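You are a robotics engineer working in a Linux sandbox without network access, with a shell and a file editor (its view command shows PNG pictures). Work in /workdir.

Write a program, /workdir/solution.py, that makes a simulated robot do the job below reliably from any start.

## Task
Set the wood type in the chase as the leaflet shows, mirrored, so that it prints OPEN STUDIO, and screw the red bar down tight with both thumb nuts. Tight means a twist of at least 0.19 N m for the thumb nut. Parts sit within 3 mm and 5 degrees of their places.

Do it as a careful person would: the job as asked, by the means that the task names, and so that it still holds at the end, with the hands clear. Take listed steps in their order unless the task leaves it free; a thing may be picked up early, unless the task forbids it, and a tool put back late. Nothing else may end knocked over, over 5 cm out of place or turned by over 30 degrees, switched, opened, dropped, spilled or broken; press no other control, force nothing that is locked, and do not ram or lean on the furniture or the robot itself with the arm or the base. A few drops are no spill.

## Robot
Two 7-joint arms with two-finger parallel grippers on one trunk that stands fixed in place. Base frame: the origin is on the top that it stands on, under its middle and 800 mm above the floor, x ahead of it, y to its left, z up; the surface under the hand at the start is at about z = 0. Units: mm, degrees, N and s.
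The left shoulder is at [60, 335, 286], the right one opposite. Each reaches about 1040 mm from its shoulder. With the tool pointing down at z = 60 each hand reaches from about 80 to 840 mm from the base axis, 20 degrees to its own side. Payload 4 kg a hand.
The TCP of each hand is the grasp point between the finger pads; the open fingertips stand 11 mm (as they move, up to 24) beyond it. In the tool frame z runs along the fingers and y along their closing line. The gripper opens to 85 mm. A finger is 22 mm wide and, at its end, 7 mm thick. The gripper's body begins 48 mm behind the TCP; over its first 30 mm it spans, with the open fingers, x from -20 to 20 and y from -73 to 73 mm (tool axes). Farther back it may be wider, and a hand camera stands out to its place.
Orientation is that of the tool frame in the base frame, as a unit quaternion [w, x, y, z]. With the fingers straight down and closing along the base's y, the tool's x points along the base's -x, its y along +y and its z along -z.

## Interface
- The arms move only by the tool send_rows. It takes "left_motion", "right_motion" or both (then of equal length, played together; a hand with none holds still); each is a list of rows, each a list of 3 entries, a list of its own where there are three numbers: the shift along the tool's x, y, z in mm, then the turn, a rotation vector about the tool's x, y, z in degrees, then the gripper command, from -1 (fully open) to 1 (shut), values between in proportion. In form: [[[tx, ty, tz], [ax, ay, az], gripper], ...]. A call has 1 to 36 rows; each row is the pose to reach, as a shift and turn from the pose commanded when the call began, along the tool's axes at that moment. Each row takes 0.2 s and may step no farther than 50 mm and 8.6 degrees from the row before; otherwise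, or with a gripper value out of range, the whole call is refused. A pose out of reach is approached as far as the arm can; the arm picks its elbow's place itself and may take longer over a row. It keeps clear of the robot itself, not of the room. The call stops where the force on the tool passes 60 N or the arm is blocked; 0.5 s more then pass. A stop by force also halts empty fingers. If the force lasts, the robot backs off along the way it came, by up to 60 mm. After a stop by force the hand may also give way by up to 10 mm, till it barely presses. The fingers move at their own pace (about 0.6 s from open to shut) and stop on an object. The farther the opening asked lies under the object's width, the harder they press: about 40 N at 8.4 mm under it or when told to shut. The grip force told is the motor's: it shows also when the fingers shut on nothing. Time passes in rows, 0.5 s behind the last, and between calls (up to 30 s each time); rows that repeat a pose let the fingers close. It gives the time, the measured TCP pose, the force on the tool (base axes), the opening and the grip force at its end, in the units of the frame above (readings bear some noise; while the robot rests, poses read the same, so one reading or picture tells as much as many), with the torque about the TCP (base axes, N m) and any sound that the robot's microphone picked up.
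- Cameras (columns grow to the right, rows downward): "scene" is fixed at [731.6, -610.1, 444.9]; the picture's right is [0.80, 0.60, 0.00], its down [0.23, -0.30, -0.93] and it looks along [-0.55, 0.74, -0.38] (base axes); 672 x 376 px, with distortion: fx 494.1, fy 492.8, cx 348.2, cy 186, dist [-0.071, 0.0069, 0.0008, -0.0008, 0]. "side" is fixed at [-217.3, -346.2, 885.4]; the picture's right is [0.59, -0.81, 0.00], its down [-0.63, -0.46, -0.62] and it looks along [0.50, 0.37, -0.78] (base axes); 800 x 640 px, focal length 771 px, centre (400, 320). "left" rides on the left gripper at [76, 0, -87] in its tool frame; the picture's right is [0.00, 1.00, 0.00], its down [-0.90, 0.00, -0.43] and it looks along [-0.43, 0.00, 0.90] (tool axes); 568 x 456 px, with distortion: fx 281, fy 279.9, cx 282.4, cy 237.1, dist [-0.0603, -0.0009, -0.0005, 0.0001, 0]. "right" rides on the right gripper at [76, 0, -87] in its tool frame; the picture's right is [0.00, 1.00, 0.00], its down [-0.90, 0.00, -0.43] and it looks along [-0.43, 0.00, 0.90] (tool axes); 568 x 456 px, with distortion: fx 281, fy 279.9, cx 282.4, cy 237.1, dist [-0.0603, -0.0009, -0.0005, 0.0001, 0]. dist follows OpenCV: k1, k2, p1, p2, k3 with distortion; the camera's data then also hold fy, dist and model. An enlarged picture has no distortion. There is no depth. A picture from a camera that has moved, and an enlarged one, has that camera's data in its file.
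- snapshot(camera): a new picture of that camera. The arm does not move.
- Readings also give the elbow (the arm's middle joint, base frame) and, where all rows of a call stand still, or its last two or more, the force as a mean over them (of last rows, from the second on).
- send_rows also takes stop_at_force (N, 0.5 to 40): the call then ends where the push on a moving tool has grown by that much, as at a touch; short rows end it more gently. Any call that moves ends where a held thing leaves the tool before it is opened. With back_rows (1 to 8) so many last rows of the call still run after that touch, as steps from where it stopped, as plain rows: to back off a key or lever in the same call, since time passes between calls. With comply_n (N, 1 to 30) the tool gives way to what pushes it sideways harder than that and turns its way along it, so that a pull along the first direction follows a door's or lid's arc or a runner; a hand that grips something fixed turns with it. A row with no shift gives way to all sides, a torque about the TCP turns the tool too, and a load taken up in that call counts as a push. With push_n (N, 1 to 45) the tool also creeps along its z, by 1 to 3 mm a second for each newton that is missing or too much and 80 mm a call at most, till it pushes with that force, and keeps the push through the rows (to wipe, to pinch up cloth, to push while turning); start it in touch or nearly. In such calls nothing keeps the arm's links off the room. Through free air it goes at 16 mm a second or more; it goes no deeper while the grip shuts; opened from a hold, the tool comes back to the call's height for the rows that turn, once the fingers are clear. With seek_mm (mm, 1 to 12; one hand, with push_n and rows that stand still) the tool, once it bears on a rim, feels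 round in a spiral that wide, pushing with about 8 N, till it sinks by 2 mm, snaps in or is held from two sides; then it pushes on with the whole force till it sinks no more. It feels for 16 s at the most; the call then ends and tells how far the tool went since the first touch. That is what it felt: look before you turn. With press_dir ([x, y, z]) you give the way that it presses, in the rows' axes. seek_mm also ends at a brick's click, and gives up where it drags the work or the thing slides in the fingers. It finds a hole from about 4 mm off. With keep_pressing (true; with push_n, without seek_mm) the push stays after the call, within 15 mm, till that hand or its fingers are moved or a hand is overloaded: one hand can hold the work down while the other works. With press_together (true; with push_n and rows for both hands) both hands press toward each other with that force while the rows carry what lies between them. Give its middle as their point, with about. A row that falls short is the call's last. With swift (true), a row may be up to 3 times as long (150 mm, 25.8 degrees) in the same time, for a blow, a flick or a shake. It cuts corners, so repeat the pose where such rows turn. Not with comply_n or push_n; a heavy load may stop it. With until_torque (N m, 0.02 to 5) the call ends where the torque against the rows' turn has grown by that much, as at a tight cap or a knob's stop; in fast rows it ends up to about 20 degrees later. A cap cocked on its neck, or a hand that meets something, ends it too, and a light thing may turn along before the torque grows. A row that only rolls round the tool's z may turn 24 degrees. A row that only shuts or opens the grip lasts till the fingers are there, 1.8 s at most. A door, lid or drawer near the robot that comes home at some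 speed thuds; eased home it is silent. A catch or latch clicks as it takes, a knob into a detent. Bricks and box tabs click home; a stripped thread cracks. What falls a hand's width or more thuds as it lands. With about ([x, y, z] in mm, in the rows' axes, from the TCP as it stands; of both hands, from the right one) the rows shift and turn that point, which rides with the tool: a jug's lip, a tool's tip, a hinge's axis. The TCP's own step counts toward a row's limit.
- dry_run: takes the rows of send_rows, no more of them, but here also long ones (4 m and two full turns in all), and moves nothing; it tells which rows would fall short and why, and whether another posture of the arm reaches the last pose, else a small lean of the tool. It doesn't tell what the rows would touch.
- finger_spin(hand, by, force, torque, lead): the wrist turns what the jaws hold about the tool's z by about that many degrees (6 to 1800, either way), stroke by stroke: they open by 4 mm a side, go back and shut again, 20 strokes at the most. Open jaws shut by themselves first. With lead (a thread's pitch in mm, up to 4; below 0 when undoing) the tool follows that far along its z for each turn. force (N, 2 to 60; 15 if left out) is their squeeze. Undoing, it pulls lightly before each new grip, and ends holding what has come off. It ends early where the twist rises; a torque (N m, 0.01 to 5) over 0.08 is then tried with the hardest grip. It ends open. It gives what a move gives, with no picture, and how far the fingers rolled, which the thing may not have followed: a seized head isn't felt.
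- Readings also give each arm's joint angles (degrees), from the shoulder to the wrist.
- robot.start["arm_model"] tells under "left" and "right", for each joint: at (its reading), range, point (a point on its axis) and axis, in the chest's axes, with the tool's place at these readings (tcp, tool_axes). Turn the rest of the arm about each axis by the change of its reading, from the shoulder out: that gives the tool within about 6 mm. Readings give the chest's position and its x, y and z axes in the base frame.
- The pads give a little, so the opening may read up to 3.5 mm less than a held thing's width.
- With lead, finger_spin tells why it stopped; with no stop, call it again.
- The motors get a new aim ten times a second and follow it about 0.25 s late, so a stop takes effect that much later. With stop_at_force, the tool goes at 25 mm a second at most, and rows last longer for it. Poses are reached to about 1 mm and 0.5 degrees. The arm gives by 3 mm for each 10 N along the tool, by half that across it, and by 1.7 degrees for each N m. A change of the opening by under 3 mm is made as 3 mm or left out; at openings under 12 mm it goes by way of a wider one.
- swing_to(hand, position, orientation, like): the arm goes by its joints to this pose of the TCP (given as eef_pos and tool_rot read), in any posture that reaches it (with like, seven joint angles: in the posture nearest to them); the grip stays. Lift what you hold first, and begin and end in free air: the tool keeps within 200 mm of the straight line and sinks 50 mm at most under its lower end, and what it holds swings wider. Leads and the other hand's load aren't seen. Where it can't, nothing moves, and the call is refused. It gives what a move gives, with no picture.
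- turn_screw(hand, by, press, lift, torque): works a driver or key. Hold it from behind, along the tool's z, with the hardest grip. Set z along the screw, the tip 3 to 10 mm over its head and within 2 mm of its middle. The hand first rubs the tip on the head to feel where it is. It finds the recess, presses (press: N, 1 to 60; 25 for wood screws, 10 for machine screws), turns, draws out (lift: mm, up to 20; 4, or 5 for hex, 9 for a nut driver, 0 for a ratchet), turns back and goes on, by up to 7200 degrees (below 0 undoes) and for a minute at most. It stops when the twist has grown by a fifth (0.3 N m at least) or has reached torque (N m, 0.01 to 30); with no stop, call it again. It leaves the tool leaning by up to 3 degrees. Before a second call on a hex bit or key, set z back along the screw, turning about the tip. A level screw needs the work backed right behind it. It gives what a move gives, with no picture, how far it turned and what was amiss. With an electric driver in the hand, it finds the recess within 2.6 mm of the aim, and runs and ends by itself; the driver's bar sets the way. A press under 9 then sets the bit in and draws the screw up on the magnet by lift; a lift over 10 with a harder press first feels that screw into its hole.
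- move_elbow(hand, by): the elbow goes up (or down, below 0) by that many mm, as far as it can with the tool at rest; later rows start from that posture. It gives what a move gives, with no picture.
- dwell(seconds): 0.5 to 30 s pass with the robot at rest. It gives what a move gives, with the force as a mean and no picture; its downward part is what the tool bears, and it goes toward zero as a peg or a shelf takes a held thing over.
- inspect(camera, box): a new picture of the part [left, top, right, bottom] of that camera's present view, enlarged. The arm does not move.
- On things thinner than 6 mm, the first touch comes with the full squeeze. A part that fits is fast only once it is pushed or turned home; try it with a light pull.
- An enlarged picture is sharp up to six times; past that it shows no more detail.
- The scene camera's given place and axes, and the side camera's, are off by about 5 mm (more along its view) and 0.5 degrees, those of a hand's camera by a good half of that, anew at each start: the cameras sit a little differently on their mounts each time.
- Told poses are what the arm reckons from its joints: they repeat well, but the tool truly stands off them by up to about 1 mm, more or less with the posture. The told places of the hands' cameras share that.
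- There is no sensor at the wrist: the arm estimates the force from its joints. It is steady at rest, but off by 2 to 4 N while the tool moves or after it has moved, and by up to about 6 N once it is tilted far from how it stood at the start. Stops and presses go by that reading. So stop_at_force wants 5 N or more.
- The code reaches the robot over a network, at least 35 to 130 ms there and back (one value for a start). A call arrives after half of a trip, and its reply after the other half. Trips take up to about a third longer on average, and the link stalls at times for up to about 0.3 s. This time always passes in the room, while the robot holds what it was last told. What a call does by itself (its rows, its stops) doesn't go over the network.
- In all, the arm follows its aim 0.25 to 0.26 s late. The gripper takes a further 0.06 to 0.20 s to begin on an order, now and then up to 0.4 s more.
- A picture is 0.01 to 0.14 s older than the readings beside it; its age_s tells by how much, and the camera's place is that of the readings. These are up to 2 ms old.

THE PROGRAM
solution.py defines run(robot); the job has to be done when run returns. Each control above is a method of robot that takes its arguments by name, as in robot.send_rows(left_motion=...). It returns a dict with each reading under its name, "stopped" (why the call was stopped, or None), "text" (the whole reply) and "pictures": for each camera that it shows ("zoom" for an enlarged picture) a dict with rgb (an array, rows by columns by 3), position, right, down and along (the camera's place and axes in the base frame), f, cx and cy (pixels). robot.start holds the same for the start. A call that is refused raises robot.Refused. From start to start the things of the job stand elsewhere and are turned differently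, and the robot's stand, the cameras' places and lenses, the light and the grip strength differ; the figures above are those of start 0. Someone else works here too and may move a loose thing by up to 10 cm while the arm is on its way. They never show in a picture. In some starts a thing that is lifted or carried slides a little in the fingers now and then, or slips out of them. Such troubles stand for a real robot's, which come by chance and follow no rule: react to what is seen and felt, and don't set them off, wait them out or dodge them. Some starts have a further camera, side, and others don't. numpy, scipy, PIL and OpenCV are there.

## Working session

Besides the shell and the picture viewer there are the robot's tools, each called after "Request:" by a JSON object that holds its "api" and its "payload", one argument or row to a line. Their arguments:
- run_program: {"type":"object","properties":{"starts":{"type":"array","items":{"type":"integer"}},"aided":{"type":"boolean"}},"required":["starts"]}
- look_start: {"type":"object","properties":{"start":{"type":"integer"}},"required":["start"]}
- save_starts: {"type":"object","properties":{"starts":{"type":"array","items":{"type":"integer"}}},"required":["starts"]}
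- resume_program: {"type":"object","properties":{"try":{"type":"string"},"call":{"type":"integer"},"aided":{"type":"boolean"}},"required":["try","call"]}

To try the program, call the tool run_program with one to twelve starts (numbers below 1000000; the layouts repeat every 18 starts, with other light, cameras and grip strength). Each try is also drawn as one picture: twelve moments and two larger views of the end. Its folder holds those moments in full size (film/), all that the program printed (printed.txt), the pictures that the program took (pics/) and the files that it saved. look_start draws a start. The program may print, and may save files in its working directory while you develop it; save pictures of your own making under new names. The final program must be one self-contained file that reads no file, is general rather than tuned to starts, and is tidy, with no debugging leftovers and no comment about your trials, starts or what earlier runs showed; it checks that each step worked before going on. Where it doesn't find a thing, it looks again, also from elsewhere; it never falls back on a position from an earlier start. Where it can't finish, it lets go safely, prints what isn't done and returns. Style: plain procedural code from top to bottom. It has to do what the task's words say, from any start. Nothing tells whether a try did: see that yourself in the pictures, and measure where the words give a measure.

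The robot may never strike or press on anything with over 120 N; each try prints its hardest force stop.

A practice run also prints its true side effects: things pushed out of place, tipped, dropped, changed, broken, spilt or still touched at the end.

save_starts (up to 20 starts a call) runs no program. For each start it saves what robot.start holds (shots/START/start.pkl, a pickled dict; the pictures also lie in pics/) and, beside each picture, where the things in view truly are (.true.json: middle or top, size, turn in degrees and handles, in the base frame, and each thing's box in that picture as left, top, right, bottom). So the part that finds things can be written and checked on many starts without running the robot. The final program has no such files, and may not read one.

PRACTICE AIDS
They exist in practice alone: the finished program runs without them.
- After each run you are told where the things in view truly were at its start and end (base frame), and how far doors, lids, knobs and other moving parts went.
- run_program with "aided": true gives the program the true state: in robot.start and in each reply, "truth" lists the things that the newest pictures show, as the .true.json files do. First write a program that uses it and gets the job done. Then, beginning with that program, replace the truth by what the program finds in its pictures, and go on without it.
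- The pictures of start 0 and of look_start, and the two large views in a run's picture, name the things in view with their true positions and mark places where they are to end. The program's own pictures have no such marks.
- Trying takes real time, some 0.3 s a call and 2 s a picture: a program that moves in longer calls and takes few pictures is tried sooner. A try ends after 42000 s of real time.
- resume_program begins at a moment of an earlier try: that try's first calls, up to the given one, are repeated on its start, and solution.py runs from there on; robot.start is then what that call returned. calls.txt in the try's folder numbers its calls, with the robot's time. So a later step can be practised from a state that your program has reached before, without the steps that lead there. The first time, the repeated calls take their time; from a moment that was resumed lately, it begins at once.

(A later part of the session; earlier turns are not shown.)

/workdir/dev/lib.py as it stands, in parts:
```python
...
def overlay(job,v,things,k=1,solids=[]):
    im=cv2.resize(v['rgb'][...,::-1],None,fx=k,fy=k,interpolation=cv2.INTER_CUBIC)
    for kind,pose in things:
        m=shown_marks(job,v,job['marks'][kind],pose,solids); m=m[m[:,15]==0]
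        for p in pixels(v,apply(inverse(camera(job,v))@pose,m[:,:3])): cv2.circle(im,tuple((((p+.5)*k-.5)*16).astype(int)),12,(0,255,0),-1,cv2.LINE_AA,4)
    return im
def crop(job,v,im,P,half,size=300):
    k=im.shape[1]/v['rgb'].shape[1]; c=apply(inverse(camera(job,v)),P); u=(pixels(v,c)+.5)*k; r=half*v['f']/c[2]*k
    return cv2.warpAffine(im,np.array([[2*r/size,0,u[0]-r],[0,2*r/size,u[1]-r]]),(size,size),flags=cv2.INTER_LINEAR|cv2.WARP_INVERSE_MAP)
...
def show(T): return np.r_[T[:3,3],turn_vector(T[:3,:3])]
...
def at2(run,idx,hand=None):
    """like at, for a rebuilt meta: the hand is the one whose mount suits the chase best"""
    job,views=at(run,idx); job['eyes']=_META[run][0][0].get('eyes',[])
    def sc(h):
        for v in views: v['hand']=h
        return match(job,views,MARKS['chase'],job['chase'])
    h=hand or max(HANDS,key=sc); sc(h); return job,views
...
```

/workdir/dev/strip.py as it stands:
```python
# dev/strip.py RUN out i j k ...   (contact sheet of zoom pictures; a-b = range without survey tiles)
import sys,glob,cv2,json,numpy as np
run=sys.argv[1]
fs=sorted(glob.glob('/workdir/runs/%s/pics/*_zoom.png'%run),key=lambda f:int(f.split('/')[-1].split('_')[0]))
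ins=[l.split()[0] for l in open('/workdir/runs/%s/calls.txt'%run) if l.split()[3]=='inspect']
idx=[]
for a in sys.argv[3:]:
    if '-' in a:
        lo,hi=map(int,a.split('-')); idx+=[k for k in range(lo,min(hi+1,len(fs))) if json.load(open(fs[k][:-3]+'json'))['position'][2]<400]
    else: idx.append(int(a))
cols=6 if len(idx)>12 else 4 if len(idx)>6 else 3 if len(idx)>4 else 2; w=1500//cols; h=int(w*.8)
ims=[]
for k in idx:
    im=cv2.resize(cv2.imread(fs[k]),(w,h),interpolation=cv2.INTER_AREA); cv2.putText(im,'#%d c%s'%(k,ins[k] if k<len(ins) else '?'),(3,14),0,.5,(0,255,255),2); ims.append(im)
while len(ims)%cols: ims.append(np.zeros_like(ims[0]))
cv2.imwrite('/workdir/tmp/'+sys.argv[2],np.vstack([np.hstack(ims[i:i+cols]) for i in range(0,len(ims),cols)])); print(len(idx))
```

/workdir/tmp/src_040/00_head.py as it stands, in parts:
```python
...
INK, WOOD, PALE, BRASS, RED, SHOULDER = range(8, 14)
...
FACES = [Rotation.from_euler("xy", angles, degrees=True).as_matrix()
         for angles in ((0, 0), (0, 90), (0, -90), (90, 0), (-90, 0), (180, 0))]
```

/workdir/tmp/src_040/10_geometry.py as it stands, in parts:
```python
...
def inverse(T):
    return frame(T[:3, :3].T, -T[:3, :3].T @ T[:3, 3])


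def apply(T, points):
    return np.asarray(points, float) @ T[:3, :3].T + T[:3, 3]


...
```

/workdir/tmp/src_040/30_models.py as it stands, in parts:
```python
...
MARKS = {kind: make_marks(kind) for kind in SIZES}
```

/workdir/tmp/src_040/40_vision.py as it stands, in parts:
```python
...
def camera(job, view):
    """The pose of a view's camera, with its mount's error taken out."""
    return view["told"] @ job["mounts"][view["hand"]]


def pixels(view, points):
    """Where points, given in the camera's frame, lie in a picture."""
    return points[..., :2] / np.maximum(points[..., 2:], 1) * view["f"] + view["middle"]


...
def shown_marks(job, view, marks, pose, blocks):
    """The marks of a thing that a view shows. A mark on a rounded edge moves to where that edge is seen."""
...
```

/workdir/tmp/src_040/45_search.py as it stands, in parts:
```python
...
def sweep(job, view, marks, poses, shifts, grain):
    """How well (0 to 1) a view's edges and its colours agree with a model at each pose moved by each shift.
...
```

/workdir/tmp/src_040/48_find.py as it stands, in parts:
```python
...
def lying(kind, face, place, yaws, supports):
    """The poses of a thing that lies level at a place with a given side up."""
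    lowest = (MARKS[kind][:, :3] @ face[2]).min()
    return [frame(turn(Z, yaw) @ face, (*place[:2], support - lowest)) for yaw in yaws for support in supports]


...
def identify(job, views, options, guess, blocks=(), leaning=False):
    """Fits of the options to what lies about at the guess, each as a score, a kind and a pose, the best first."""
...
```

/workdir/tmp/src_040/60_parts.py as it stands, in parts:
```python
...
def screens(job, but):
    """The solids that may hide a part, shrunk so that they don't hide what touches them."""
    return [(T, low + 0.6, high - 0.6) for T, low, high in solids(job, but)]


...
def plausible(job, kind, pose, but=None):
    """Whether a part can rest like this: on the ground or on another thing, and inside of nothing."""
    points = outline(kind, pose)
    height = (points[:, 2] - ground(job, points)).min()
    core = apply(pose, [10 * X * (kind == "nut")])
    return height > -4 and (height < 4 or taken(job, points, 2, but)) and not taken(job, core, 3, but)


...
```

```bash
cd /workdir && python3 dev/strip.py 040_start130 a.png 149 150 221 222 409 410 && (time python3 dev/mkmeta.py runs/040_start130 59 52 2>&1 | tail -12 | cut -c1-200); cat src/48_find.py
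```

```text
6
{'right': 281.0, 'left': 281.0} [237.9, 550.9, 551.9, 586.7]
calibrate right 15 [ 1.47 -1.76  1.77  0.19 -0.14  0.  ] 0.15
calibrate left 11 [-0.6  -0.19  3.44 -0.02  0.17  0.26] 0.09
calibrate right 15 [ 1.59 -2.01  1.53  0.15 -0.11 -0.  ] 0.19
calibrate left 11 [-0.57 -0.22  3.52 -0.01  0.16  0.27] 0.07
[305.12 -50.54  12.     0.     0.    -0.01]


# ---------------------------------------------------------------- finding things

def views_of(job, views, point, radius, count):
    """The sharpest views, each from another place, that show a ball round the point."""
    ranked = []
    for view in views:
        seen_from = camera(job, view)
        local = apply(inverse(seen_from), point)
        if local[2] > 30 and inside(view, pixels(view, local), radius * view["f"] / local[2]):
            coarseness = norm(local) * local[2] / view["f"] / max(seen_from[2, 3] - point[2], 1)
            ranked.append((coarseness, seen_from[:3, 3], view))
    chosen = []
    for _, eye, view in sorted(ranked, key=lambda entry: entry[0]):
        if (len(chosen) < count and all(norm(eye - other) > 10 for other, _ in chosen)
                and not hidden(point[None], eye, view["solids"])[0]):
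            chosen.append((eye, view))
    return [view for _, view in chosen]


def agreement(job, views, marks, poses, shifts, grain):
    return pooled([sweep(job, view, marks, np.array(poses), shifts, grain) for view in views])


def best_of(job, views, marks, poses, shifts, grain):
    """The best score of a sweep, and its pose."""
    scores = agreement(job, views, marks, poses, shifts, grain)
    i, k = np.unravel_index(scores.argmax(), scores.shape)
    return scores[i, k], frame(p=shifts[k]) @ poses[i]


def closeness(job, views, marks, poses, blocks, grain):
    """How closely (0 to 1) the views agree with what they show of a model, at each of some poses near the first."""
    shown = [shown_marks(job, view, marks, poses[0], blocks) for view in views]
    return pooled([sweep(job, view, seen, np.array(poses), np.zeros((1, 3)), grain)[..., 0] if len(seen) > 20
                   else np.zeros((2, len(poses))) for view, seen in zip(views, shown)])


def match(job, views, marks, pose, blocks=()):
    return closeness(job, views, marks, [pose], blocks, 0.45)[0]


def collar_shows(job, view, pose):
    """Whether the upper end of a nut has the ring-shaped edge of its collar."""
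    radii = np.arange(6, 11.1, 0.5) if pose[2, 2] > 0 else np.arange(7.5, 10.6, 0.5)
    rings = np.array([np.c_[circle(0, 0, radius), np.full(16, np.copysign(6.3, pose[2, 2]))] for radius in radii])
    places = pixels(view, apply(inverse(camera(job, view)) @ pose, rings))
    tone = cv2.remap(view["tone"], np.float32(places), None, cv2.INTER_LINEAR, borderMode=cv2.BORDER_REPLICATE).mean(2)
    return np.percentile(np.abs(tone[4:] + tone[:-4] - 2 * tone[2:-2]).max(0), 75) > 0.12


def likeness(job, views, kind, pose, blocks):
    """How closely the views agree with a thing at a pose.

    A nut's two ends differ so little that they get a test. A loose spacer has to show edges in every direction,
    or else any narrow stretch of the table would pass for it; and the bar has to show its ends and holes.
    """
    marks = MARKS[kind]
    score = match(job, views, marks, pose, blocks)
    if kind == "bar" or kind == "spacer" and not over_chase(job, pose):
        axes = [X] if kind == "bar" else [X, Y, Z]
        subsets = [marks[(marks[:, 15] > 0) | (np.abs(marks[:, 3:6] @ axis) < 0.5)] for axis in axes]
        return min(score, *(match(job, views, subset, pose, blocks) + 0.1 for subset in subsets))
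    if kind == "nut" and abs(pose[2, 2]) > 0.6:
        return score - 0.2 * ((np.mean([collar_shows(job, view, pose) for view in views]) >= 0.5) == (pose[2, 2] > 0))
    return score


def refit(job, views, marks, pose, blocks, stiffness):
    """A model's pose fitted anew, where it and the blocks round it may seem to have shifted by a few millimetres."""
    moves = [frame(p=offset) for offset in sorted(grid(5, 1), key=norm)]
    best = moves[closeness(job, views, marks, np.array(moves) @ pose, blocks, 0.7).argmax()]
    blocks = [(best @ T, *box) for T, *box in blocks]
    return refine(job, views, marks, best @ pose, blocks, stiffness, (1.5, 1.2, 0.8, 0.6))


def lying(kind, face, place, yaws, supports):
    """The poses of a thing that lies level at a place with a given side up."""
    lowest = (MARKS[kind][:, :3] @ face[2]).min()
    return [frame(turn(Z, yaw) @ face, (*place[:2], support - lowest)) for yaw in yaws for support in supports]


def spots(job, views, kind, face, cells):
    """The poses in the cells (64 mm squares) where something like this thing may lie, the likeliest first.

    A long thing is swept for in coarse steps, so its spots are ranked again in finer ones.
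    """
    radius, marks, found = norm(SIZES[kind][:2]) / 2, MARKS[kind][:110], []
    step = 4 if radius < 50 else 8
    yaws = np.arange(0, 360 if kind == "chase" else 180, 60 * step / radius)
    shifts = grid(32 + step, step)
    for cell in cells:
        seeing = views_of(job, views, cell + 15 * Z, 40 + 0.3 * radius, 4)
        if not seeing:
            continue
        poses = lying(kind, face, cell, yaws, cell[2:])
        scores = agreement(job, seeing, marks, poses, shifts, step / 2)
        square = scores.max(0).reshape(int(len(shifts) ** 0.5), -1)
        peaks = np.pad((square == cv2.dilate(square, np.ones((5, 5))))[1:-1, 1:-1], 1)
        for k in np.flatnonzero(peaks):
            found.append((scores[:, k].max(), frame(p=shifts[k]) @ poses[scores[:, k].argmax()], seeing))
    found.sort(key=lambda entry: -entry[0])
    if radius > 50:
        finer = [(turn(Z, yaw), z * Z) for yaw in np.arange(-4, 5, 2) for z in (-4.5, 4.5)]
        marks, shifts = MARKS[kind][:250], grid(8, 2)
        found = [best_of(job, seeing, marks, [frame(R @ T[:3, :3], T[:3, 3] + up) for R, up in finer], shifts, 1.2)
                 for _, T, seeing in found[:100]]
    return [entry[1] for entry in sorted(found, key=lambda entry: -entry[0])]


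def roughly(job, views, options, guess):
    """The level poses about the guess that suit the options (a kind and the side that is up), the best first."""
    sectors, shifts = [np.arange(a, a + 90, 10) for a in range(0, 360, 90)], grid(12, 3)
    if SIZES[options[0][0]][0] > 100:
        yaw = np.degrees(np.arctan2(guess[1, 0], guess[0, 0]))
        sectors, shifts = [yaw + a + np.arange(-8, 9, 2) for a in (0, 180)], grid(18, 3)
    found = []
    for kind, face in options:
        support = guess[2, 3] + (MARKS[kind][:, :3] @ face[2]).min()
        for yaws in [[0]] if kind == "nut" and abs(face[2, 2]) > 0.5 else sectors:
            poses = lying(kind, face, guess[:2, 3], yaws, np.maximum(support + np.array([-4.5, 4.5]), 0))
            found.append((*best_of(job, views[:3], MARKS[kind][:200], poses, shifts, 1.5), kind))
    return [(kind, pose) for _, pose, kind in sorted(found, key=lambda entry: -entry[0])]


def propped(job, views, kind, guess):
    """The poses about the guess in which a long part may lean on something, the best first."""
    yaws = np.degrees(np.arctan2(guess[1, 0], guess[0, 0])) + np.arange(-12, 13, 4)
    supports, found = ground(job, guess[None, :3, 3]) + (0, 12, 24), []
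    for pitch, roll in product(range(-24, 25, 6), range(-45, 46, 15) if kind == "bar" else (0, 45, 90, 135)):
        poses = lying(kind, turn(Y, pitch) @ turn(X, roll), guess[:2, 3], yaws, supports)
        found.append(best_of(job, views[:3], MARKS[kind][:120], poses, grid(32, 4), 2))
    return [pose for _, pose in sorted(found, key=lambda entry: -entry[0])]


def slid(job, views, kind, pose):
    """A long part's pose, slid along its length and maybe turned end for end, so that its ends and holes match."""
    marks = MARKS[kind][(MARKS[kind][:, 15] == 0) & (np.abs(MARKS[kind][:, 3]) < 0.99)]
    poses = [pose @ frame(turn(Z, yaw), x * X) for x in np.arange(-30, 31, 1.5) for yaw in (0, 180)]
    return best_of(job, views[:4], marks, poses, grid(1, 1), 1)[1]


def fitted(job, views, kind, pose, blocks, free):
    """A thing's score, kind and pose, fitted from a rough pose. If it is free, it may lean another way."""
    marks, stiffness = MARKS[kind], FREE if free else FLAT
    tilts, scale = grid(52 * free, 13) if kind == "nut" else grid(30 * free, 15), min(50 / norm(SIZES[kind][:2]), 1)
    for leans, yaw, grain in ((tilts, 10, 1.5), (grid(5 * free, 5), 4, 0.9)):
        poses = [frame(turn(lean + k * yaw * Z, scale) @ pose[:3, :3], pose[:3, 3])
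                 for lean in leans for k in (-1, 0, 1)]
        pose = best_of(job, views[:4], marks[:200], poses, grid(4 * grain, 2 * grain, np.eye(3)), grain)[1]
    pose = refine(job, views, marks, pose, blocks, stiffness, (2, 1.5, 1, 0.8))
    if kind in LONG:
        pose = refine(job, views, marks, slid(job, views, kind, pose), blocks, stiffness, (2, 1.5, 1, 0.8))
    return likeness(job, views, kind, pose, blocks) - 0.01 * free, kind, pose


def identify(job, views, options, guess, blocks=(), leaning=False):
    """Fits of the options to what lies about at the guess, each as a score, a kind and a pose, the best first."""
    first = options[0][0]
    views = views_of(job, views, guess[:3, 3], min(norm(SIZES[first][:2]) / 2, 40), 5)
    if not views:
        return []
    found = [fitted(job, views, kind, pose, blocks, free)
             for kind, pose in roughly(job, views, options, guess)[:6] for free in range(1 + leaning)]
    if first in LONG and all(score < 0.8 for score, *_ in found):
        found += [fitted(job, views, first, pose, blocks, True) for pose in propped(job, views, first, guess)[:4]]
    return sorted(found, key=lambda entry: -entry[0])
real	1m38.462s
user	1m40.721s
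sys	0m1.328s
```

View /workdir/tmp/a.png

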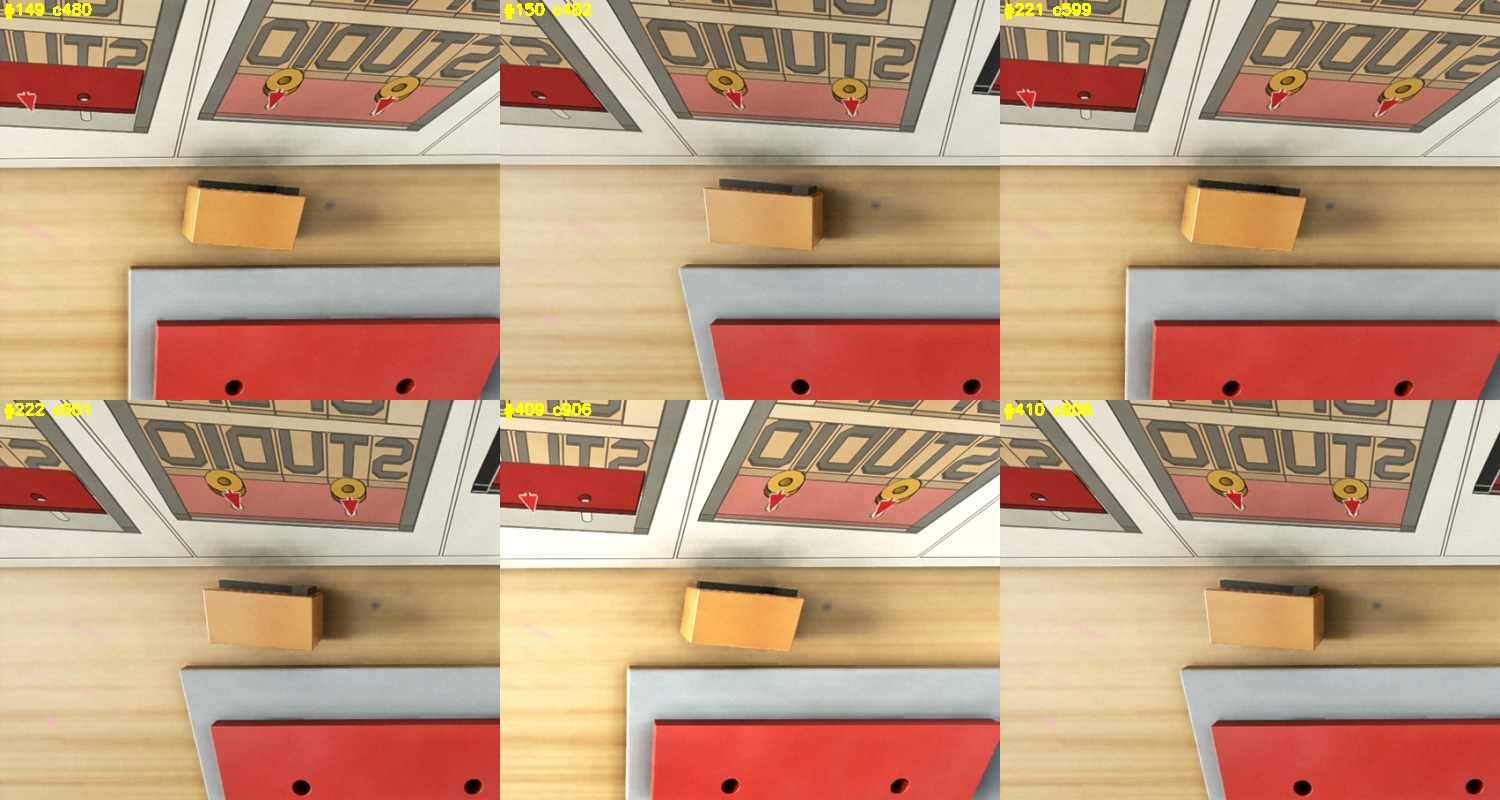

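```bash
cd /workdir && cat src/30_models.py src/40_vision.py src/45_search.py; cat > dev/x.py <<'E'
exec(open('/workdir/dev/lib.py').read())
run='runs/040_start130'
for idx in ([149,150],[221,222],[409,410]):
    job,views=at2(run,idx,'left')
    for v in views: print(v['tool'][:3,3], end=' ')
    part=[p for p in job['parts'] if p['kind']=='T'][0]; print(part['pose'] if part['pose'] is None else show(part['pose']))
    for k in range(6):
        g=lying('T',FACES[k],np.array([490,213.]),[0],[0])[0]
        f=identify(job,views,[('T',FACES[k])],g,screens(job,part),leaning=True)
        print(k,[(round(s,2),show(p).round(0).tolist(),plausible(job,'T',p,part)) for s,_,p in f[:2]])
E
python3 dev/x.py
```

```text
# ---------------------------------------------------------------- models of the things

def rectangle(x, y, width, height):
    return [(x + i * width / 2, y + j * height / 2) for i, j in ((1, 1), (-1, 1), (-1, -1), (1, -1))]


def circle(x, y, radius):
    return [(x + radius * np.cos(a), y + radius * np.sin(a)) for a in np.radians(np.arange(0, 360, 22.5))]


def glyph(letter):
    """The outlines of a mirrored letter: counter-clockwise round the ink, clockwise round a counter."""
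    a, b, s, c = WIDTHS[letter] / 2 - 2.35, 18.8, 6.3, 5.6
    counter = rectangle(0, 0, 2 * (a - s), 2 * (b - s))[::-1]
    half = {"O": [(a, c - b), (a, b - c), (a - c, b), (c - a, b)],
            "I": [(a, -b), (a, b)],
            "N": [(a, -b), (a, b), (a - s, b), (s - a, -4.8), (s - a, b)],
            "S": [(a, c - b), (a, s - b), (s - a, s - b), (s - a, -s / 2), (a - c, -s / 2), (a, c - s / 2),
                  (a, b - c), (a - c, b), (c - a, b)]}
    if letter in half:
        return [half[letter] + [(-x, -y) for x, y in half[letter]]] + [counter] * (letter == "O")
    return {"D": [[(a, b), (c - a, b), (-a, b - c), (-a, c - b), (c - a, -b), (a, -b)], counter],
            "U": [[(-a, b), (-a, c - b), (c - a, -b), (a - c, -b), (a, c - b), (a, b), (a - s, b), (a - s, s - b),
                   (s - a, s - b), (s - a, b)]],
            "P": [[(a, b), (c - a, b), (-a, b - c), (-a, 1.1), (c - a, -4.6), (a - s, -4.6), (a - s, -b), (a, -b)],
                  rectangle(0, 7.1, 2 * (a - s), 10.8)[::-1]],
            "E": [[(a, b), (-a, b), (-a, b - s), (a - s, b - s), (a - s, s / 2), (3.2 - a, s / 2), (3.2 - a, -s / 2),
                   (a - s, -s / 2), (a - s, s - b), (-a, s - b), (-a, -b), (a, -b)]],
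            "T": [[(a, b), (-a, b), (-a, b - s), (-s / 2, b - s), (-s / 2, -b), (s / 2, -b), (s / 2, b - s),
                   (a, b - s)]]}[letter]


def prism(shape, bottom, top, step, colour, style="free", radius=0.0):
    """The marks on an upright prism's edges and sides.

    A mark is a row: its place, the edge's direction, the normals of the two faces that meet there, the edge's radius,
    the fewest and the most of these faces that face the camera when the mark shows, and its colour (0 on an edge).
    A dark "relief" shows only its far top edge and its near foot, a "hole" its rims and a "collar" its near top edge.
    """
    ring = np.c_[shape, np.zeros(len(shape))]
    edges = np.roll(ring, -1, 0) - ring
    normals = np.cross(edges, Z) / norm(edges, axis=1)[:, None]
    marks, middle = [], (top + bottom) / 2
    for corner, side, out, before in zip(ring, edges, normals, np.roll(normals, 1, 0)):
        count, along, aslant = max(round(norm(side) / step), 1), side / norm(side), 0.6 * out + 0.8 * Z
        rims = {"free": [(top, out, Z, 1, 2, 0), (bottom, out, -Z, 1, 2, 0), (middle, out, out, 2, 2, colour)],
                "relief": [(top, out, Z, 1, 1, 0), (bottom, out, Z, 2, 2, 0)],
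                "hole": [(top, Z, Z, 2, 2, 0), (bottom, -Z, -Z, 2, 2, 0)],
                "collar": [(top, out, aslant, 2, 2, 0), (middle, out, aslant, 2, 2, colour)]}[style]
        for p in corner + np.outer((np.arange(count) + 0.5) / count, side):
            marks += [np.r_[p + z * Z, along, a, b, radius * (not rest[2]), rest] for z, a, b, *rest in rims]
        if style == "free":
            sharp = out @ before < 0.5
            for z in np.arange(bottom + step / 2, top, step):
                marks.append(np.r_[corner + z * Z, Z, out, before, radius * sharp, 1, 1 + sharp, 0])
    return marks


def patch(outlines, z, normal, step, colour):
    """The colour marks on the level face within these outlines."""
    shapes = [np.float32(ring) for ring in outlines]
    low, high = np.vstack(shapes).min(0), np.vstack(shapes).max(0)
    marks = []
    for x, y in product(*(np.arange(a + 1.3, b, step) for a, b in zip(low, high))):
        depths = np.array([cv2.pointPolygonTest(shape, (float(x), float(y)), True) for shape in shapes])
        if (depths > 0).sum() % 2 and np.abs(depths).min() > 1:
            marks.append(np.r_[x, y, z, X, normal, normal, 0, 2, 2, colour])
    return marks


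def moved_marks(marks, T):
    return np.c_[apply(T, marks[:, :3]), (marks[:, 3:12].reshape(-1, 3, 3) @ T[:3, :3].T).reshape(-1, 9), marks[:, 12:]]


def make_marks(kind):
    """All marks of a thing in its own frame, shuffled."""
    width, length, height = SIZES[kind]
    body, top = rectangle(0, 0, width, length), height / 2
    if kind == "chase":
        foot = -width / 2
        walls = [*body[2:], *body[:2], (foot, INNER), (HEAD, INNER), (HEAD, -INNER), (foot, -INNER)]
        marks = prism(walls, -3, WALL, 7, INK, radius=1) + patch([walls], WALL, Z, 8, INK)
        marks = [mark for mark in marks if mark[2] == WALL or abs(mark[1]) > INNER + 5 or mark[0] > HEAD + 5]
        for x, y, z in STUDS:
            marks += prism(circle(x, y, 3), z, z, 5, INK, "hole")
    elif kind in WIDTHS:
        ink = glyph(kind)
        marks = prism(body, -top, top - RELIEF, 4, WOOD, radius=0.5) + patch([body], -top, -Z, 6, WOOD)
        marks += patch(ink, top, Z, 3.5, INK) + patch([body] + ink, top - RELIEF, Z, 3.5, SHOULDER)
        for shape in ink:
            marks += prism(shape, top - RELIEF, top, 3.5, WOOD, "relief")
    elif kind == "nut":
        wheel, collar, hole = (circle(0, 0, radius) for radius in (width / 2, 9, 4.1))
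        marks = prism(wheel, COLLAR - top, top, 3, BRASS) + patch([wheel, hole], top, Z, 3.5, BRASS)
        marks += prism(hole[::-1], -top, top, 3, BRASS, "hole")
        under = prism(collar, top - COLLAR, top, 2, BRASS, "collar") + patch([collar, hole], top, Z, 3.5, BRASS)
        under += patch([wheel, collar], top - COLLAR, Z, 3.5, BRASS)
        marks += list(moved_marks(np.array(under), frame(FACES[5])))
    else:
        colour, holes = (RED, [circle(x, -11, 4.5) for x in (-44, 44)]) if kind == "bar" else (PALE, [])
        step = 6 if width > 100 else 3
        marks = prism(body, -top, top, step, colour, radius=0.5)
        marks += patch([body] + holes, top, Z, 1.5 * step, colour) + patch([body] + holes, -top, -Z, 1.5 * step, colour)
        for hole in holes:
            marks += prism(hole[::-1], -top, top, step, colour, "hole")
    return np.random.default_rng(0).permutation(np.array(marks))


MARKS = {kind: make_marks(kind) for kind in SIZES}


# ---------------------------------------------------------------- matching models to pictures

def camera(job, view):
    """The pose of a view's camera, with its mount's error taken out."""
    return view["told"] @ job["mounts"][view["hand"]]


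def pixels(view, points):
    """Where points, given in the camera's frame, lie in a picture."""
    return points[..., :2] / np.maximum(points[..., 2:], 1) * view["f"] + view["middle"]


def inside(view, places, border):
    return ((places > border) & (places < np.array(view["tone"].shape[1::-1]) - 1 - border)).all(-1)


def hidden(points, eye, blocks):
    """Which points lie behind or in one of the blocks (a pose and a box's corners), seen from the eye."""
    behind = np.zeros(len(points), bool)
    for T, low, high in blocks:
        start = apply(inverse(T), eye)
        ray = apply(inverse(T), points) - start + 1e-9
        a, b = (low - start) / ray, (high - start) / ray
        enter, leave = np.minimum(a, b).max(1), np.maximum(a, b).min(1)
        behind |= (enter < leave) & (enter < 1) & (leave > 0)
    return behind


def facing(marks, eyes):
    """For eyes given in the model's frame: which marks show, and whether both of their faces do."""
    count = sum(eyes @ marks[:, k:k + 3].T > (marks[:, :3] * marks[:, k:k + 3]).sum(1) for k in (6, 9))
    return (count >= marks[:, 13]) & (count <= marks[:, 14]), count == 2


def shown_marks(job, view, marks, pose, blocks):
    """The marks of a thing that a view shows. A mark on a rounded edge moves to where that edge is seen."""
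    seen_from = camera(job, view)
    eye = apply(inverse(pose), seen_from[:3, 3])
    shows, both = facing(marks, eye)
    marks, both = marks[shows], both[shows]
    out = marks[:, 6:9] + marks[:, 9:12]
    grazing = np.cross(eye - marks[:, :3], marks[:, 3:6])
    grazing *= (np.sign((grazing * out).sum(1)) / norm(grazing, axis=1))[:, None]
    marks[:, :3] += marks[:, 12:13] * (np.where(both[:, None], out * 0.707, grazing) - out)
    points = apply(pose, marks[:, :3])
    keep = inside(view, pixels(view, apply(inverse(seen_from), points)), 4)
    return marks[keep & ~hidden(points, seen_from[:3, 3], [*view["solids"], *blocks])]


def edge_planes(view, marks, M, reach):
    """Finds the picture's edge near each edge mark; M takes the marks into the camera's frame.

    Gives the marks' places and the normals of the planes through the camera and those edges.
    """
    marks = marks[marks[:, 15] == 0]
    if not len(marks):
        return np.zeros((2, 0, 3))
    points = apply(M, marks[:, :3])
    places = pixels(view, points)
    along = pixels(view, apply(M, marks[:, :3] + marks[:, 3:6])) - places
    along /= norm(along, axis=1)[:, None]
    across = along[:, ::-1] * (1, -1)
    span = np.maximum(reach * view["f"] / points[:, 2:], 1.5)
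    steps = np.arange(-int(span.max()) - 3, int(span.max()) + 4)
    samples = places[:, None] + steps[:, None] * across[:, None]
    profile = sum(cv2.remap(view["tone"], np.float32(samples + k * along[:, None]), None, cv2.INTER_LINEAR,
                            borderMode=cv2.BORDER_REPLICATE) for k in (-2, 0, 2)) / 3
    change, steps = norm(profile[:, 2:] - profile[:, :-2], axis=2), steps[2:-2]
    before, here, after = change[:, :-2], change[:, 1:-1], change[:, 2:]
    merit = (here > np.maximum(before, 0.04)) & (here >= after) & (np.abs(steps) <= span + 0.5)
    merit = merit * np.sqrt(here) * np.exp(-(steps / span) ** 2)
    best = np.arange(len(marks)), merit.argmax(1)
    offset = steps[best[1]] + (before - after)[best] / np.minimum(2 * (before - 2 * here + after)[best], -1e-6)
    rays = np.c_[places + offset[:, None] * across - view["middle"], np.full(len(marks), view["f"])]
    normals = np.cross(rays, np.c_[along, np.zeros(len(marks))])
    return np.array([marks[:, :3], normals / norm(normals, axis=1)[:, None]])[:, merit[best] > 0]


def refine(job, views, marks, pose, blocks=(), stiffness=FREE, reaches=(3, 2, 1.2, 0.8), axes=np.eye(3)):
    """A model's pose, fitted to the edges in the views. The stiffness holds its shifts and turns along the axes."""
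    shown = [shown_marks(job, view, marks, pose, blocks) for view in views]
    pivot = frame(axes, apply(pose, marks[:, :3].mean(0)))
    cameras = [inverse(pivot) @ camera(job, view) for view in views]
    placed, moved, stiffness = inverse(pivot) @ pose, np.zeros(6), np.square(stiffness)
    for reach in reaches:
        J, misses = [], []
        for view, seen, C in zip(views, shown, cameras):
            points, normals = edge_planes(view, seen, inverse(C) @ placed, reach)
            points, normals = apply(placed, points), normals @ C[:3, :3].T
            J.append(np.c_[normals, np.radians(np.cross(points, normals))])
            misses.append(((points - C[:3, 3]) * normals).sum(1))
        J, misses, step = np.vstack(J), np.concatenate(misses), np.zeros(6)
        for width in reach / np.array([2, 3, 4, 4, 4, 4]):
            weighted = J.T / (1 + ((misses + J @ step) / width) ** 2) ** 2
            step = -np.linalg.solve(weighted @ J + np.diag(stiffness), weighted @ misses + stiffness * moved)
        placed, moved = twist(step) @ placed, moved + step
    return pivot @ placed


def camera_pose(picture):
    axes = np.array([picture["right"], picture["down"], picture["along"]]).T
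    return frame(Rotation.from_matrix(axes).as_matrix(), picture["position"])


def make_view(picture, hand, tool, opening):
    return {"tone": np.log(cv2.GaussianBlur(np.float32(picture["rgb"]), (0, 0), 0.7) + 40), "hand": hand,
            "told": camera_pose(picture), "f": picture["f"], "middle": np.array([picture["cx"], picture["cy"]]) - 0.5,
            "solids": [(tool, low - 1, high + 1) for low, high in hand_boxes(opening)[:7]]}


def read_maps(tone):
    """How much each pixel looks like an edge in each of eight directions, and like each colour."""
    dx, dy = (cv2.Sobel(tone, -1, *order, scale=1 / 4) for order in ((1, 0), (0, 1)))
    xx, xy, yy = (np.einsum("ijk,ijk->ij", a, b) for a, b in ((dx, dx), (dx, dy), (dy, dy)))
    near = np.ones((3, 3), np.uint8)
    strongest = cv2.dilate(xx + yy, near) + 0.06 ** 2
    maps = [cv2.dilate(np.square((xx * s * s - 2 * xy * s * c + yy * c * c) / strongest), near)
            for c, s in np.float32([(np.cos(a), np.sin(a)) for a in np.arange(8) * np.pi / 8])]
    return np.array(maps + colour_maps(tone))


def ramp(value, zero, one):
    return np.clip((value - zero) / (one - zero), 0, 1)


def colour_maps(tone):
    """How much each pixel looks like ink, type wood, pale wood, brass, red paint and a letter's lit shoulder."""
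    red, green, blue = cv2.split(tone)
    u, v = red - green, green - blue
    brass, paint = ramp(v - u, 0.22, 0.33), ramp(u - v, 0.12, 0.25)
    wood = ramp(u + v, 0.08, 0.2) * ramp(u - 0.62 * v, -0.01, 0.035) * (1 - paint)
    pale = ramp(u + v, 0.02, 0.12) * ramp(u - 0.62 * v, 0.06, 0.02) * (1 - brass)
    return [ramp(red, 5, 4.75) * ramp(u + v, 0.32, 0.18), wood, pale, brass, paint, np.maximum(wood, 0.7 * pale)]


def foreshortening(marks, eyes):
    """How large (0 to 1) each mark looks from each eye: the piece of a face that it lies on, or else its edge."""
    rays = eyes[:, None] - marks[:, :3]
    along, square = (np.abs(np.einsum("nki,ki->nk", rays, marks[:, k:k + 3])) / norm(rays, axis=2) for k in (3, 6))
    return np.where((marks[:, 6:9] == marks[:, 9:12]).all(1), square, np.sqrt(1.0001 - along ** 2))


def sweep(job, view, marks, poses, shifts, grain):
    """How well (0 to 1) a view's edges and its colours agree with a model at each pose moved by each shift.

    The picture is read at grain mm a pixel; the marks may miss by about as much.
    """
    to_camera = inverse(camera(job, view))
    M = to_camera @ poses
    centre = M[:, :3, 3].mean(0)
    scale = min(centre[2] / view["f"] / grain, 1.5)
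    places = pixels(view, marks[:, :3] @ M[:, :3, :3].swapaxes(1, 2) + M[:, None, :3, 3])
    moves = pixels(view, centre + shifts @ to_camera[:3, :3].T) - pixels(view, centre)
    corner = np.floor(places.min((0, 1)) + moves.min(0) - 3 / scale)
    size = np.ceil(places.max((0, 1)) + moves.max(0) + 3 / scale - corner).astype(int)
    window = cv2.getRectSubPix(view["tone"], size, corner + (size - 1) / 2)
    method = cv2.INTER_AREA if scale < 1 else cv2.INTER_CUBIC
    maps = read_maps(cv2.resize(window, None, fx=scale, fy=scale, interpolation=method))
    along = pixels(view, (marks[:, :3] + marks[:, 3:6]) @ M[:, :3, :3].swapaxes(1, 2) + M[:, None, :3, 3]) - places
    edge = marks[:, 15] == 0
    layer = np.where(edge, np.round(np.arctan2(along[..., 1], along[..., 0]) * 8 / np.pi) % 8, marks[:, 15])
    first = (np.floor((places - corner + 0.5) * scale) @ (1, maps.shape[2]) + layer * maps[0].size).astype(np.int32)
    steps = (np.round(moves * scale) @ (1, maps.shape[2])).astype(np.int32)
    eyes = -np.einsum("nji,nj->ni", M[:, :3, :3], M[:, :3, 3])
    shows = facing(marks, eyes)[0]
    sorts = (shows * foreshortening(marks, eyes))[:, None] * np.array([edge, ~edge])
    weights = np.float32(sorts / np.maximum(sorts.sum(2, keepdims=True), 1))
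    return np.stack([weight[:, seen] @ maps.take(start[seen, None] + steps)
                     for weight, seen, start in zip(weights, shows, first)], 1)


def pooled(sweeps):
    """One score from the sweeps of several views. The worst are left out, for glare and for what stands in the way."""
    edges, colours = np.sort(sweeps, axis=0).swapaxes(0, 1)
    return 0.6 * edges[len(edges) // 3:].mean(0) + 0.4 * colours[(len(edges) * 2) // 3:].mean(0)


def grid(reach, step, axes=(X, Y)):
    """Shifts along the axes, a step apart and up to the reach."""
    count = round(reach / step)
    return np.array(list(product(range(-count, count + 1), repeat=len(axes)))) * step @ np.array(axes)
[432.61 263.18 109.76] [433.86 162.74 108.73] [554.68 423.63  23.01 -18.99  63.22 -11.04]
0 [(np.float32(0.48), [484.0, 214.0, 20.0, 0.0, -0.0, 175.0], False), (np.float32(0.46), [484.0, 214.0, 20.0, 3.0, -2.0, 175.0], False)]
1 [(np.float32(0.63), [489.0, 213.0, 13.0, 3.0, 90.0, -3.0], True), (np.float32(0.63), [489.0, 213.0, 13.0, 3.0, 90.0, -3.0], True)]
2 [(np.float32(0.63), [489.0, 213.0, 13.0, 125.0, -5.0, 125.0], True), (np.float32(0.63), [489.0, 213.0, 13.0, 125.0, -5.0, 125.0], True)]
3 [(np.float32(0.53), [488.0, 206.0, 6.0, 71.0, 66.0, 66.0], np.False_), (np.float32(0.48), [490.0, 216.0, 21.0, 87.0, 56.0, 80.0], np.False_)]
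4 [(np.float32(0.55), [488.0, 210.0, 10.0, -59.0, 80.0, -63.0], np.False_), (np.float32(0.47), [488.0, 208.0, 9.0, -67.0, 73.0, -73.0], np.False_)]
5 [(np.float32(0.43), [481.0, 212.0, 18.0, 0.0, -162.0, 4.0], True), (np.float32(0.4), [484.0, 213.0, 16.0, -8.0, -180.0, -0.0], False)]
[433.63 264.2  107.36] [433.55 162.94 108.45] [554.68 423.63  23.01 -18.99  63.22 -11.04]
0 [(np.float32(0.48), [484.0, 214.0, 20.0, 2.0, -1.0, 175.0], False), (np.float32(0.46), [483.0, 213.0, 19.0, -0.0, -0.0, 177.0], False)]
1 [(np.float32(0.63), [489.0, 213.0, 14.0, 3.0, 90.0, -3.0], True), (np.float32(0.63), [499.0, 203.0, 16.0, 0.0, 90.0, -0.0], True)]
2 [(np.float32(0.63), [489.0, 213.0, 14.0, 125.0, -5.0, 125.0], True), (np.float32(0.62), [489.0, 213.0, 13.0, 127.0, -6.0, 124.0], True)]
3 [(np.float32(0.52), [489.0, 210.0, 11.0, 78.0, 63.0, 70.0], np.False_), (np.float32(0.5), [489.0, 207.0, 9.0, 72.0, 65.0, 65.0], np.False_)]
4 [(np.float32(0.44), [479.0, 207.0, 18.0, -44.0, -58.0, 64.0], np.False_), (np.float32(0.43), [489.0, 206.0, 14.0, -65.0, 75.0, -75.0], np.False_)]
5 [(np.float32(0.45), [493.0, 211.0, 19.0, 171.0, -3.0, 0.0], False), (np.float32(0.43), [481.0, 213.0, 18.0, 0.0, -162.0, 4.0], True)]
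[432.6  264.27 106.64] [433.85 162.97 108.86] [554.68 423.63  23.01 -18.99  63.22 -11.04]
0 [(np.float32(0.46), [482.0, 214.0, 21.0, 4.0, 13.0, -3.0], True), (np.float32(0.45), [482.0, 214.0, 23.0, 21.0, -4.0, 176.0], False)]
1 [(np.float32(0.6), [489.0, 213.0, 14.0, 4.0, 90.0, -4.0], True), (np.float32(0.55), [499.0, 201.0, 32.0, -0.0, 90.0, 0.0], False)]
2 [(np.float32(0.61), [489.0, 213.0, 14.0, 125.0, -5.0, 125.0], True), (np.float32(0.61), [489.0, 213.0, 14.0, 125.0, -5.0, 125.0], True)]
3 [(np.float32(0.45), [474.0, 205.0, 13.0, 63.0, -54.0, -83.0], np.False_), (np.float32(0.44), [490.0, 207.0, 17.0, 60.0, 73.0, 54.0], np.False_)]
4 [(np.float32(0.45), [479.0, 207.0, 18.0, -44.0, -57.0, 64.0], np.False_), (np.float32(0.45), [489.0, 205.0, 20.0, -66.0, 76.0, -70.0], True)]
5 [(np.float32(0.45), [481.0, 215.0, 17.0, -2.0, -162.0, -8.0], True), (np.float32(0.41), [493.0, 213.0, 17.0, -180.0, 4.0, 0.0], False)]
```

```bash
cd /workdir && cat > dev/x.py <<'E'
exec(open('/workdir/dev/lib.py').read())
run='runs/040_start130'
ims=[]
for idx in ([149,150],[409,410]):
    job,views=at2(run,idx,'left')
    part=[p for p in job['parts'] if p['kind']=='T'][0]
    for k in (1,2):
        g=lying('T',FACES[k],np.array([490,213.]),[0],[0])[0]
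        s,_,p=identify(job,views,[('T',FACES[k])],g,screens(job,part),leaning=True)[0]
        for v in views:
            m=shown_marks(job,v,MARKS['T'],p,screens(job,part))
            sw=sweep(job,v,m,p[None],np.zeros((1,3)),0.45)[:,0,0]
            w=m[m[:,15]==WOOD]; px=pixels(v,apply(inverse(camera(job,v))@p,w[:,:3])).round().astype(int); t=v['tone'][px[:,1],px[:,0]]
            print(k,sw,len(m),[(c,int((m[:,15]==c).sum())) for c in np.unique(m[:,15])],'r',np.median(t[:,0]).round(2),'u',np.median(t[:,0]-t[:,1]).round(3),'v',np.median(t[:,1]-t[:,2]).round(3))
            if idx[0]==149: ims.append(crop(job,v,overlay(job,v,[('T',p)],3),p[:3,3],32,380))
    v=views[0]
    for name,P in (('board',(455,235,9)),('paper',(520,240,12)),('table',(490,270,0))):
        px=pixels(v,apply(inverse(camera(job,v)),np.array(P,float))).round().astype(int); t=v['tone'][px[1],px[0]]; print(name,t,t[0]-t[1],t[1]-t[2])
cv2.imwrite('tmp/a.png',np.hstack(ims))
E
python3 dev/x.py; sed -n 1,62p src/00_head.py
```

```text
1 [0.78 0.14] 196 [(np.float64(0.0), 101), (np.float64(8.0), 21), (np.float64(9.0), 17), (np.float64(13.0), 57)] r 5.58 u 0.259 v 0.491
1 [0.72 0.44] 196 [(np.float64(0.0), 101), (np.float64(8.0), 21), (np.float64(9.0), 17), (np.float64(13.0), 57)] r 5.53 u 0.237 v 0.383
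2 [0.79 0.15] 196 [(np.float64(0.0), 101), (np.float64(8.0), 21), (np.float64(9.0), 17), (np.float64(13.0), 57)] r 5.58 u 0.259 v 0.491
2 [0.7  0.45] 196 [(np.float64(0.0), 101), (np.float64(8.0), 21), (np.float64(9.0), 17), (np.float64(13.0), 57)] r 5.53 u 0.237 v 0.383
board [5.44 5.46 5.46] -0.02413559 0.0030412674
paper [5.22 5.18 5.08] 0.03875065 0.097028255
table [5.57 5.47 5.21] 0.100189686 0.26376057
1 [0.72 0.15] 196 [(np.float64(0.0), 101), (np.float64(8.0), 21), (np.float64(9.0), 17), (np.float64(13.0), 57)] r 5.67 u 0.268 v 0.5
1 [0.71 0.42] 196 [(np.float64(0.0), 101), (np.float64(8.0), 21), (np.float64(9.0), 17), (np.float64(13.0), 57)] r 5.55 u 0.248 v 0.387
2 [0.76 0.14] 196 [(np.float64(0.0), 101), (np.float64(8.0), 21), (np.float64(9.0), 17), (np.float64(13.0), 57)] r 5.67 u 0.268 v 0.5
2 [0.73 0.4 ] 196 [(np.float64(0.0), 101), (np.float64(8.0), 21), (np.float64(9.0), 17), (np.float64(13.0), 57)] r 5.55 u 0.245 v 0.39
board [5.53 5.56 5.57] -0.031226158 -0.0028619766
paper [5.36 5.34 5.25] 0.023856163 0.08853006
table [5.67 5.56 5.28] 0.10803032 0.28457212
"""Sets OPEN STUDIO in wood type, mirrored, in the chase and screws the red bar down. Units: mm, degrees, N."""
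from itertools import product

import cv2
import numpy as np
from numpy.linalg import norm
from scipy.optimize import least_squares
from scipy.spatial import KDTree
from scipy.spatial.transform import Rotation

X, Y, Z = np.eye(3)

# The robot.
HANDS = ("right", "left")
SIDE = {"right": -1, "left": 1}
DOWN = np.diag([-1.0, 1.0, -1.0])
JOINT_LIMITS = np.array([160, 110, 75, 144, 130, 112, 165])
MAST = (((0, 0, 0), (0, 0, 50), 54), ((-100, -24, 92), (68, 24, 92), 16), ((-10, 0, 100), (-10, 0, 900), 35))
OPEN, SHUT = 85, 0
HOVER, LIFT = 55, 45

# The things. A part's frame is at its middle, with y toward a letter's top. The chase's frame is at the middle of its
# floor, with x toward the head wall.
WIDTHS = {"O": 34, "P": 30, "E": 26, "N": 33, "S": 29, "T": 28, "U": 31, "D": 32, "I": 13}
SIZES = {letter: (width, 42, 23) for letter, width in WIDTHS.items()}
SIZES.update(spacer=(22, 42, 16), strip=(169, 13, 16), bar=(169, 46, 9), nut=(26, 26, 13), chase=(161, 194, 12))
FACED, LONG = [*WIDTHS, "nut"], ["strip", "bar"]
RELIEF, COLLAR, WALL, BOARD, FLOOR, HEAD, INNER = 3, 3, 12, 9, 12, 68.5, 85
LEAFLET_LEAN = 0.577
STUDS = np.array([(-64.6, -44, 21.7), (-64.6, 44, 21.7)])
BOARD_BOX = np.array([(-100, -310, -FLOOR), (160, 310, BOARD - FLOOR)])
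CHASE_BOXES = np.array([((HEAD, -97, -3), (80.5, 97, WALL)), ((-80.5, -97, -3), (HEAD, -INNER, WALL)),
                        ((-80.5, INNER, -3), (HEAD, 97, WALL)),
                        *((top - (4, 4, top[2]), top + (4, 4, 0)) for top in STUDS)])

# The forme: its lines from the robot's right to its left, the twist that the nuts get (N m) and their thread's pitch.
LINES = (["spacer", *"OPEN", "spacer"], [*"STUDIO"])
TIGHT, PITCH = 0.28, 1.25

# How far a grip may lean, and lie off a part's middle.
TILTS = (0, 12, -12, 24, -24, 35, -35, 45, -45, 55, -55)
ASIDES = (0, 3.5, -3.5, 7, -7)

# How the stations of a survey are shifted, to look again from elsewhere.
OFFSETS = ((0, 0), (30, -50), (-40, 40))

# A picture is read into maps: eight for the directions of edges, then one for each colour.
INK, WOOD, PALE, BRASS, RED, SHOULDER = range(8, 14)

# The strip is so plain that other things pass for it, unless it has to match better by this much. In the same way,
# the type that is set passes for any letter that might lie on it.
DOUBT = {"strip": 0.08}
FORME_DOUBT = 0.07

# How firmly a fit holds a pose's shifts and turns.
FREE = (0.05,) * 6
FLAT = (0.05, 0.05, 0.05, 100, 100, 0.05)
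LEVEL = (0.05, 0.05, 100, 100, 100, 0.05)

# The turns that bring each side of a box up, its face first.
FACES = [Rotation.from_euler("xy", angles, degrees=True).as_matrix()
         for angles in ((0, 0), (0, 90), (0, -90), (90, 0), (-90, 0), (180, 0))]
```

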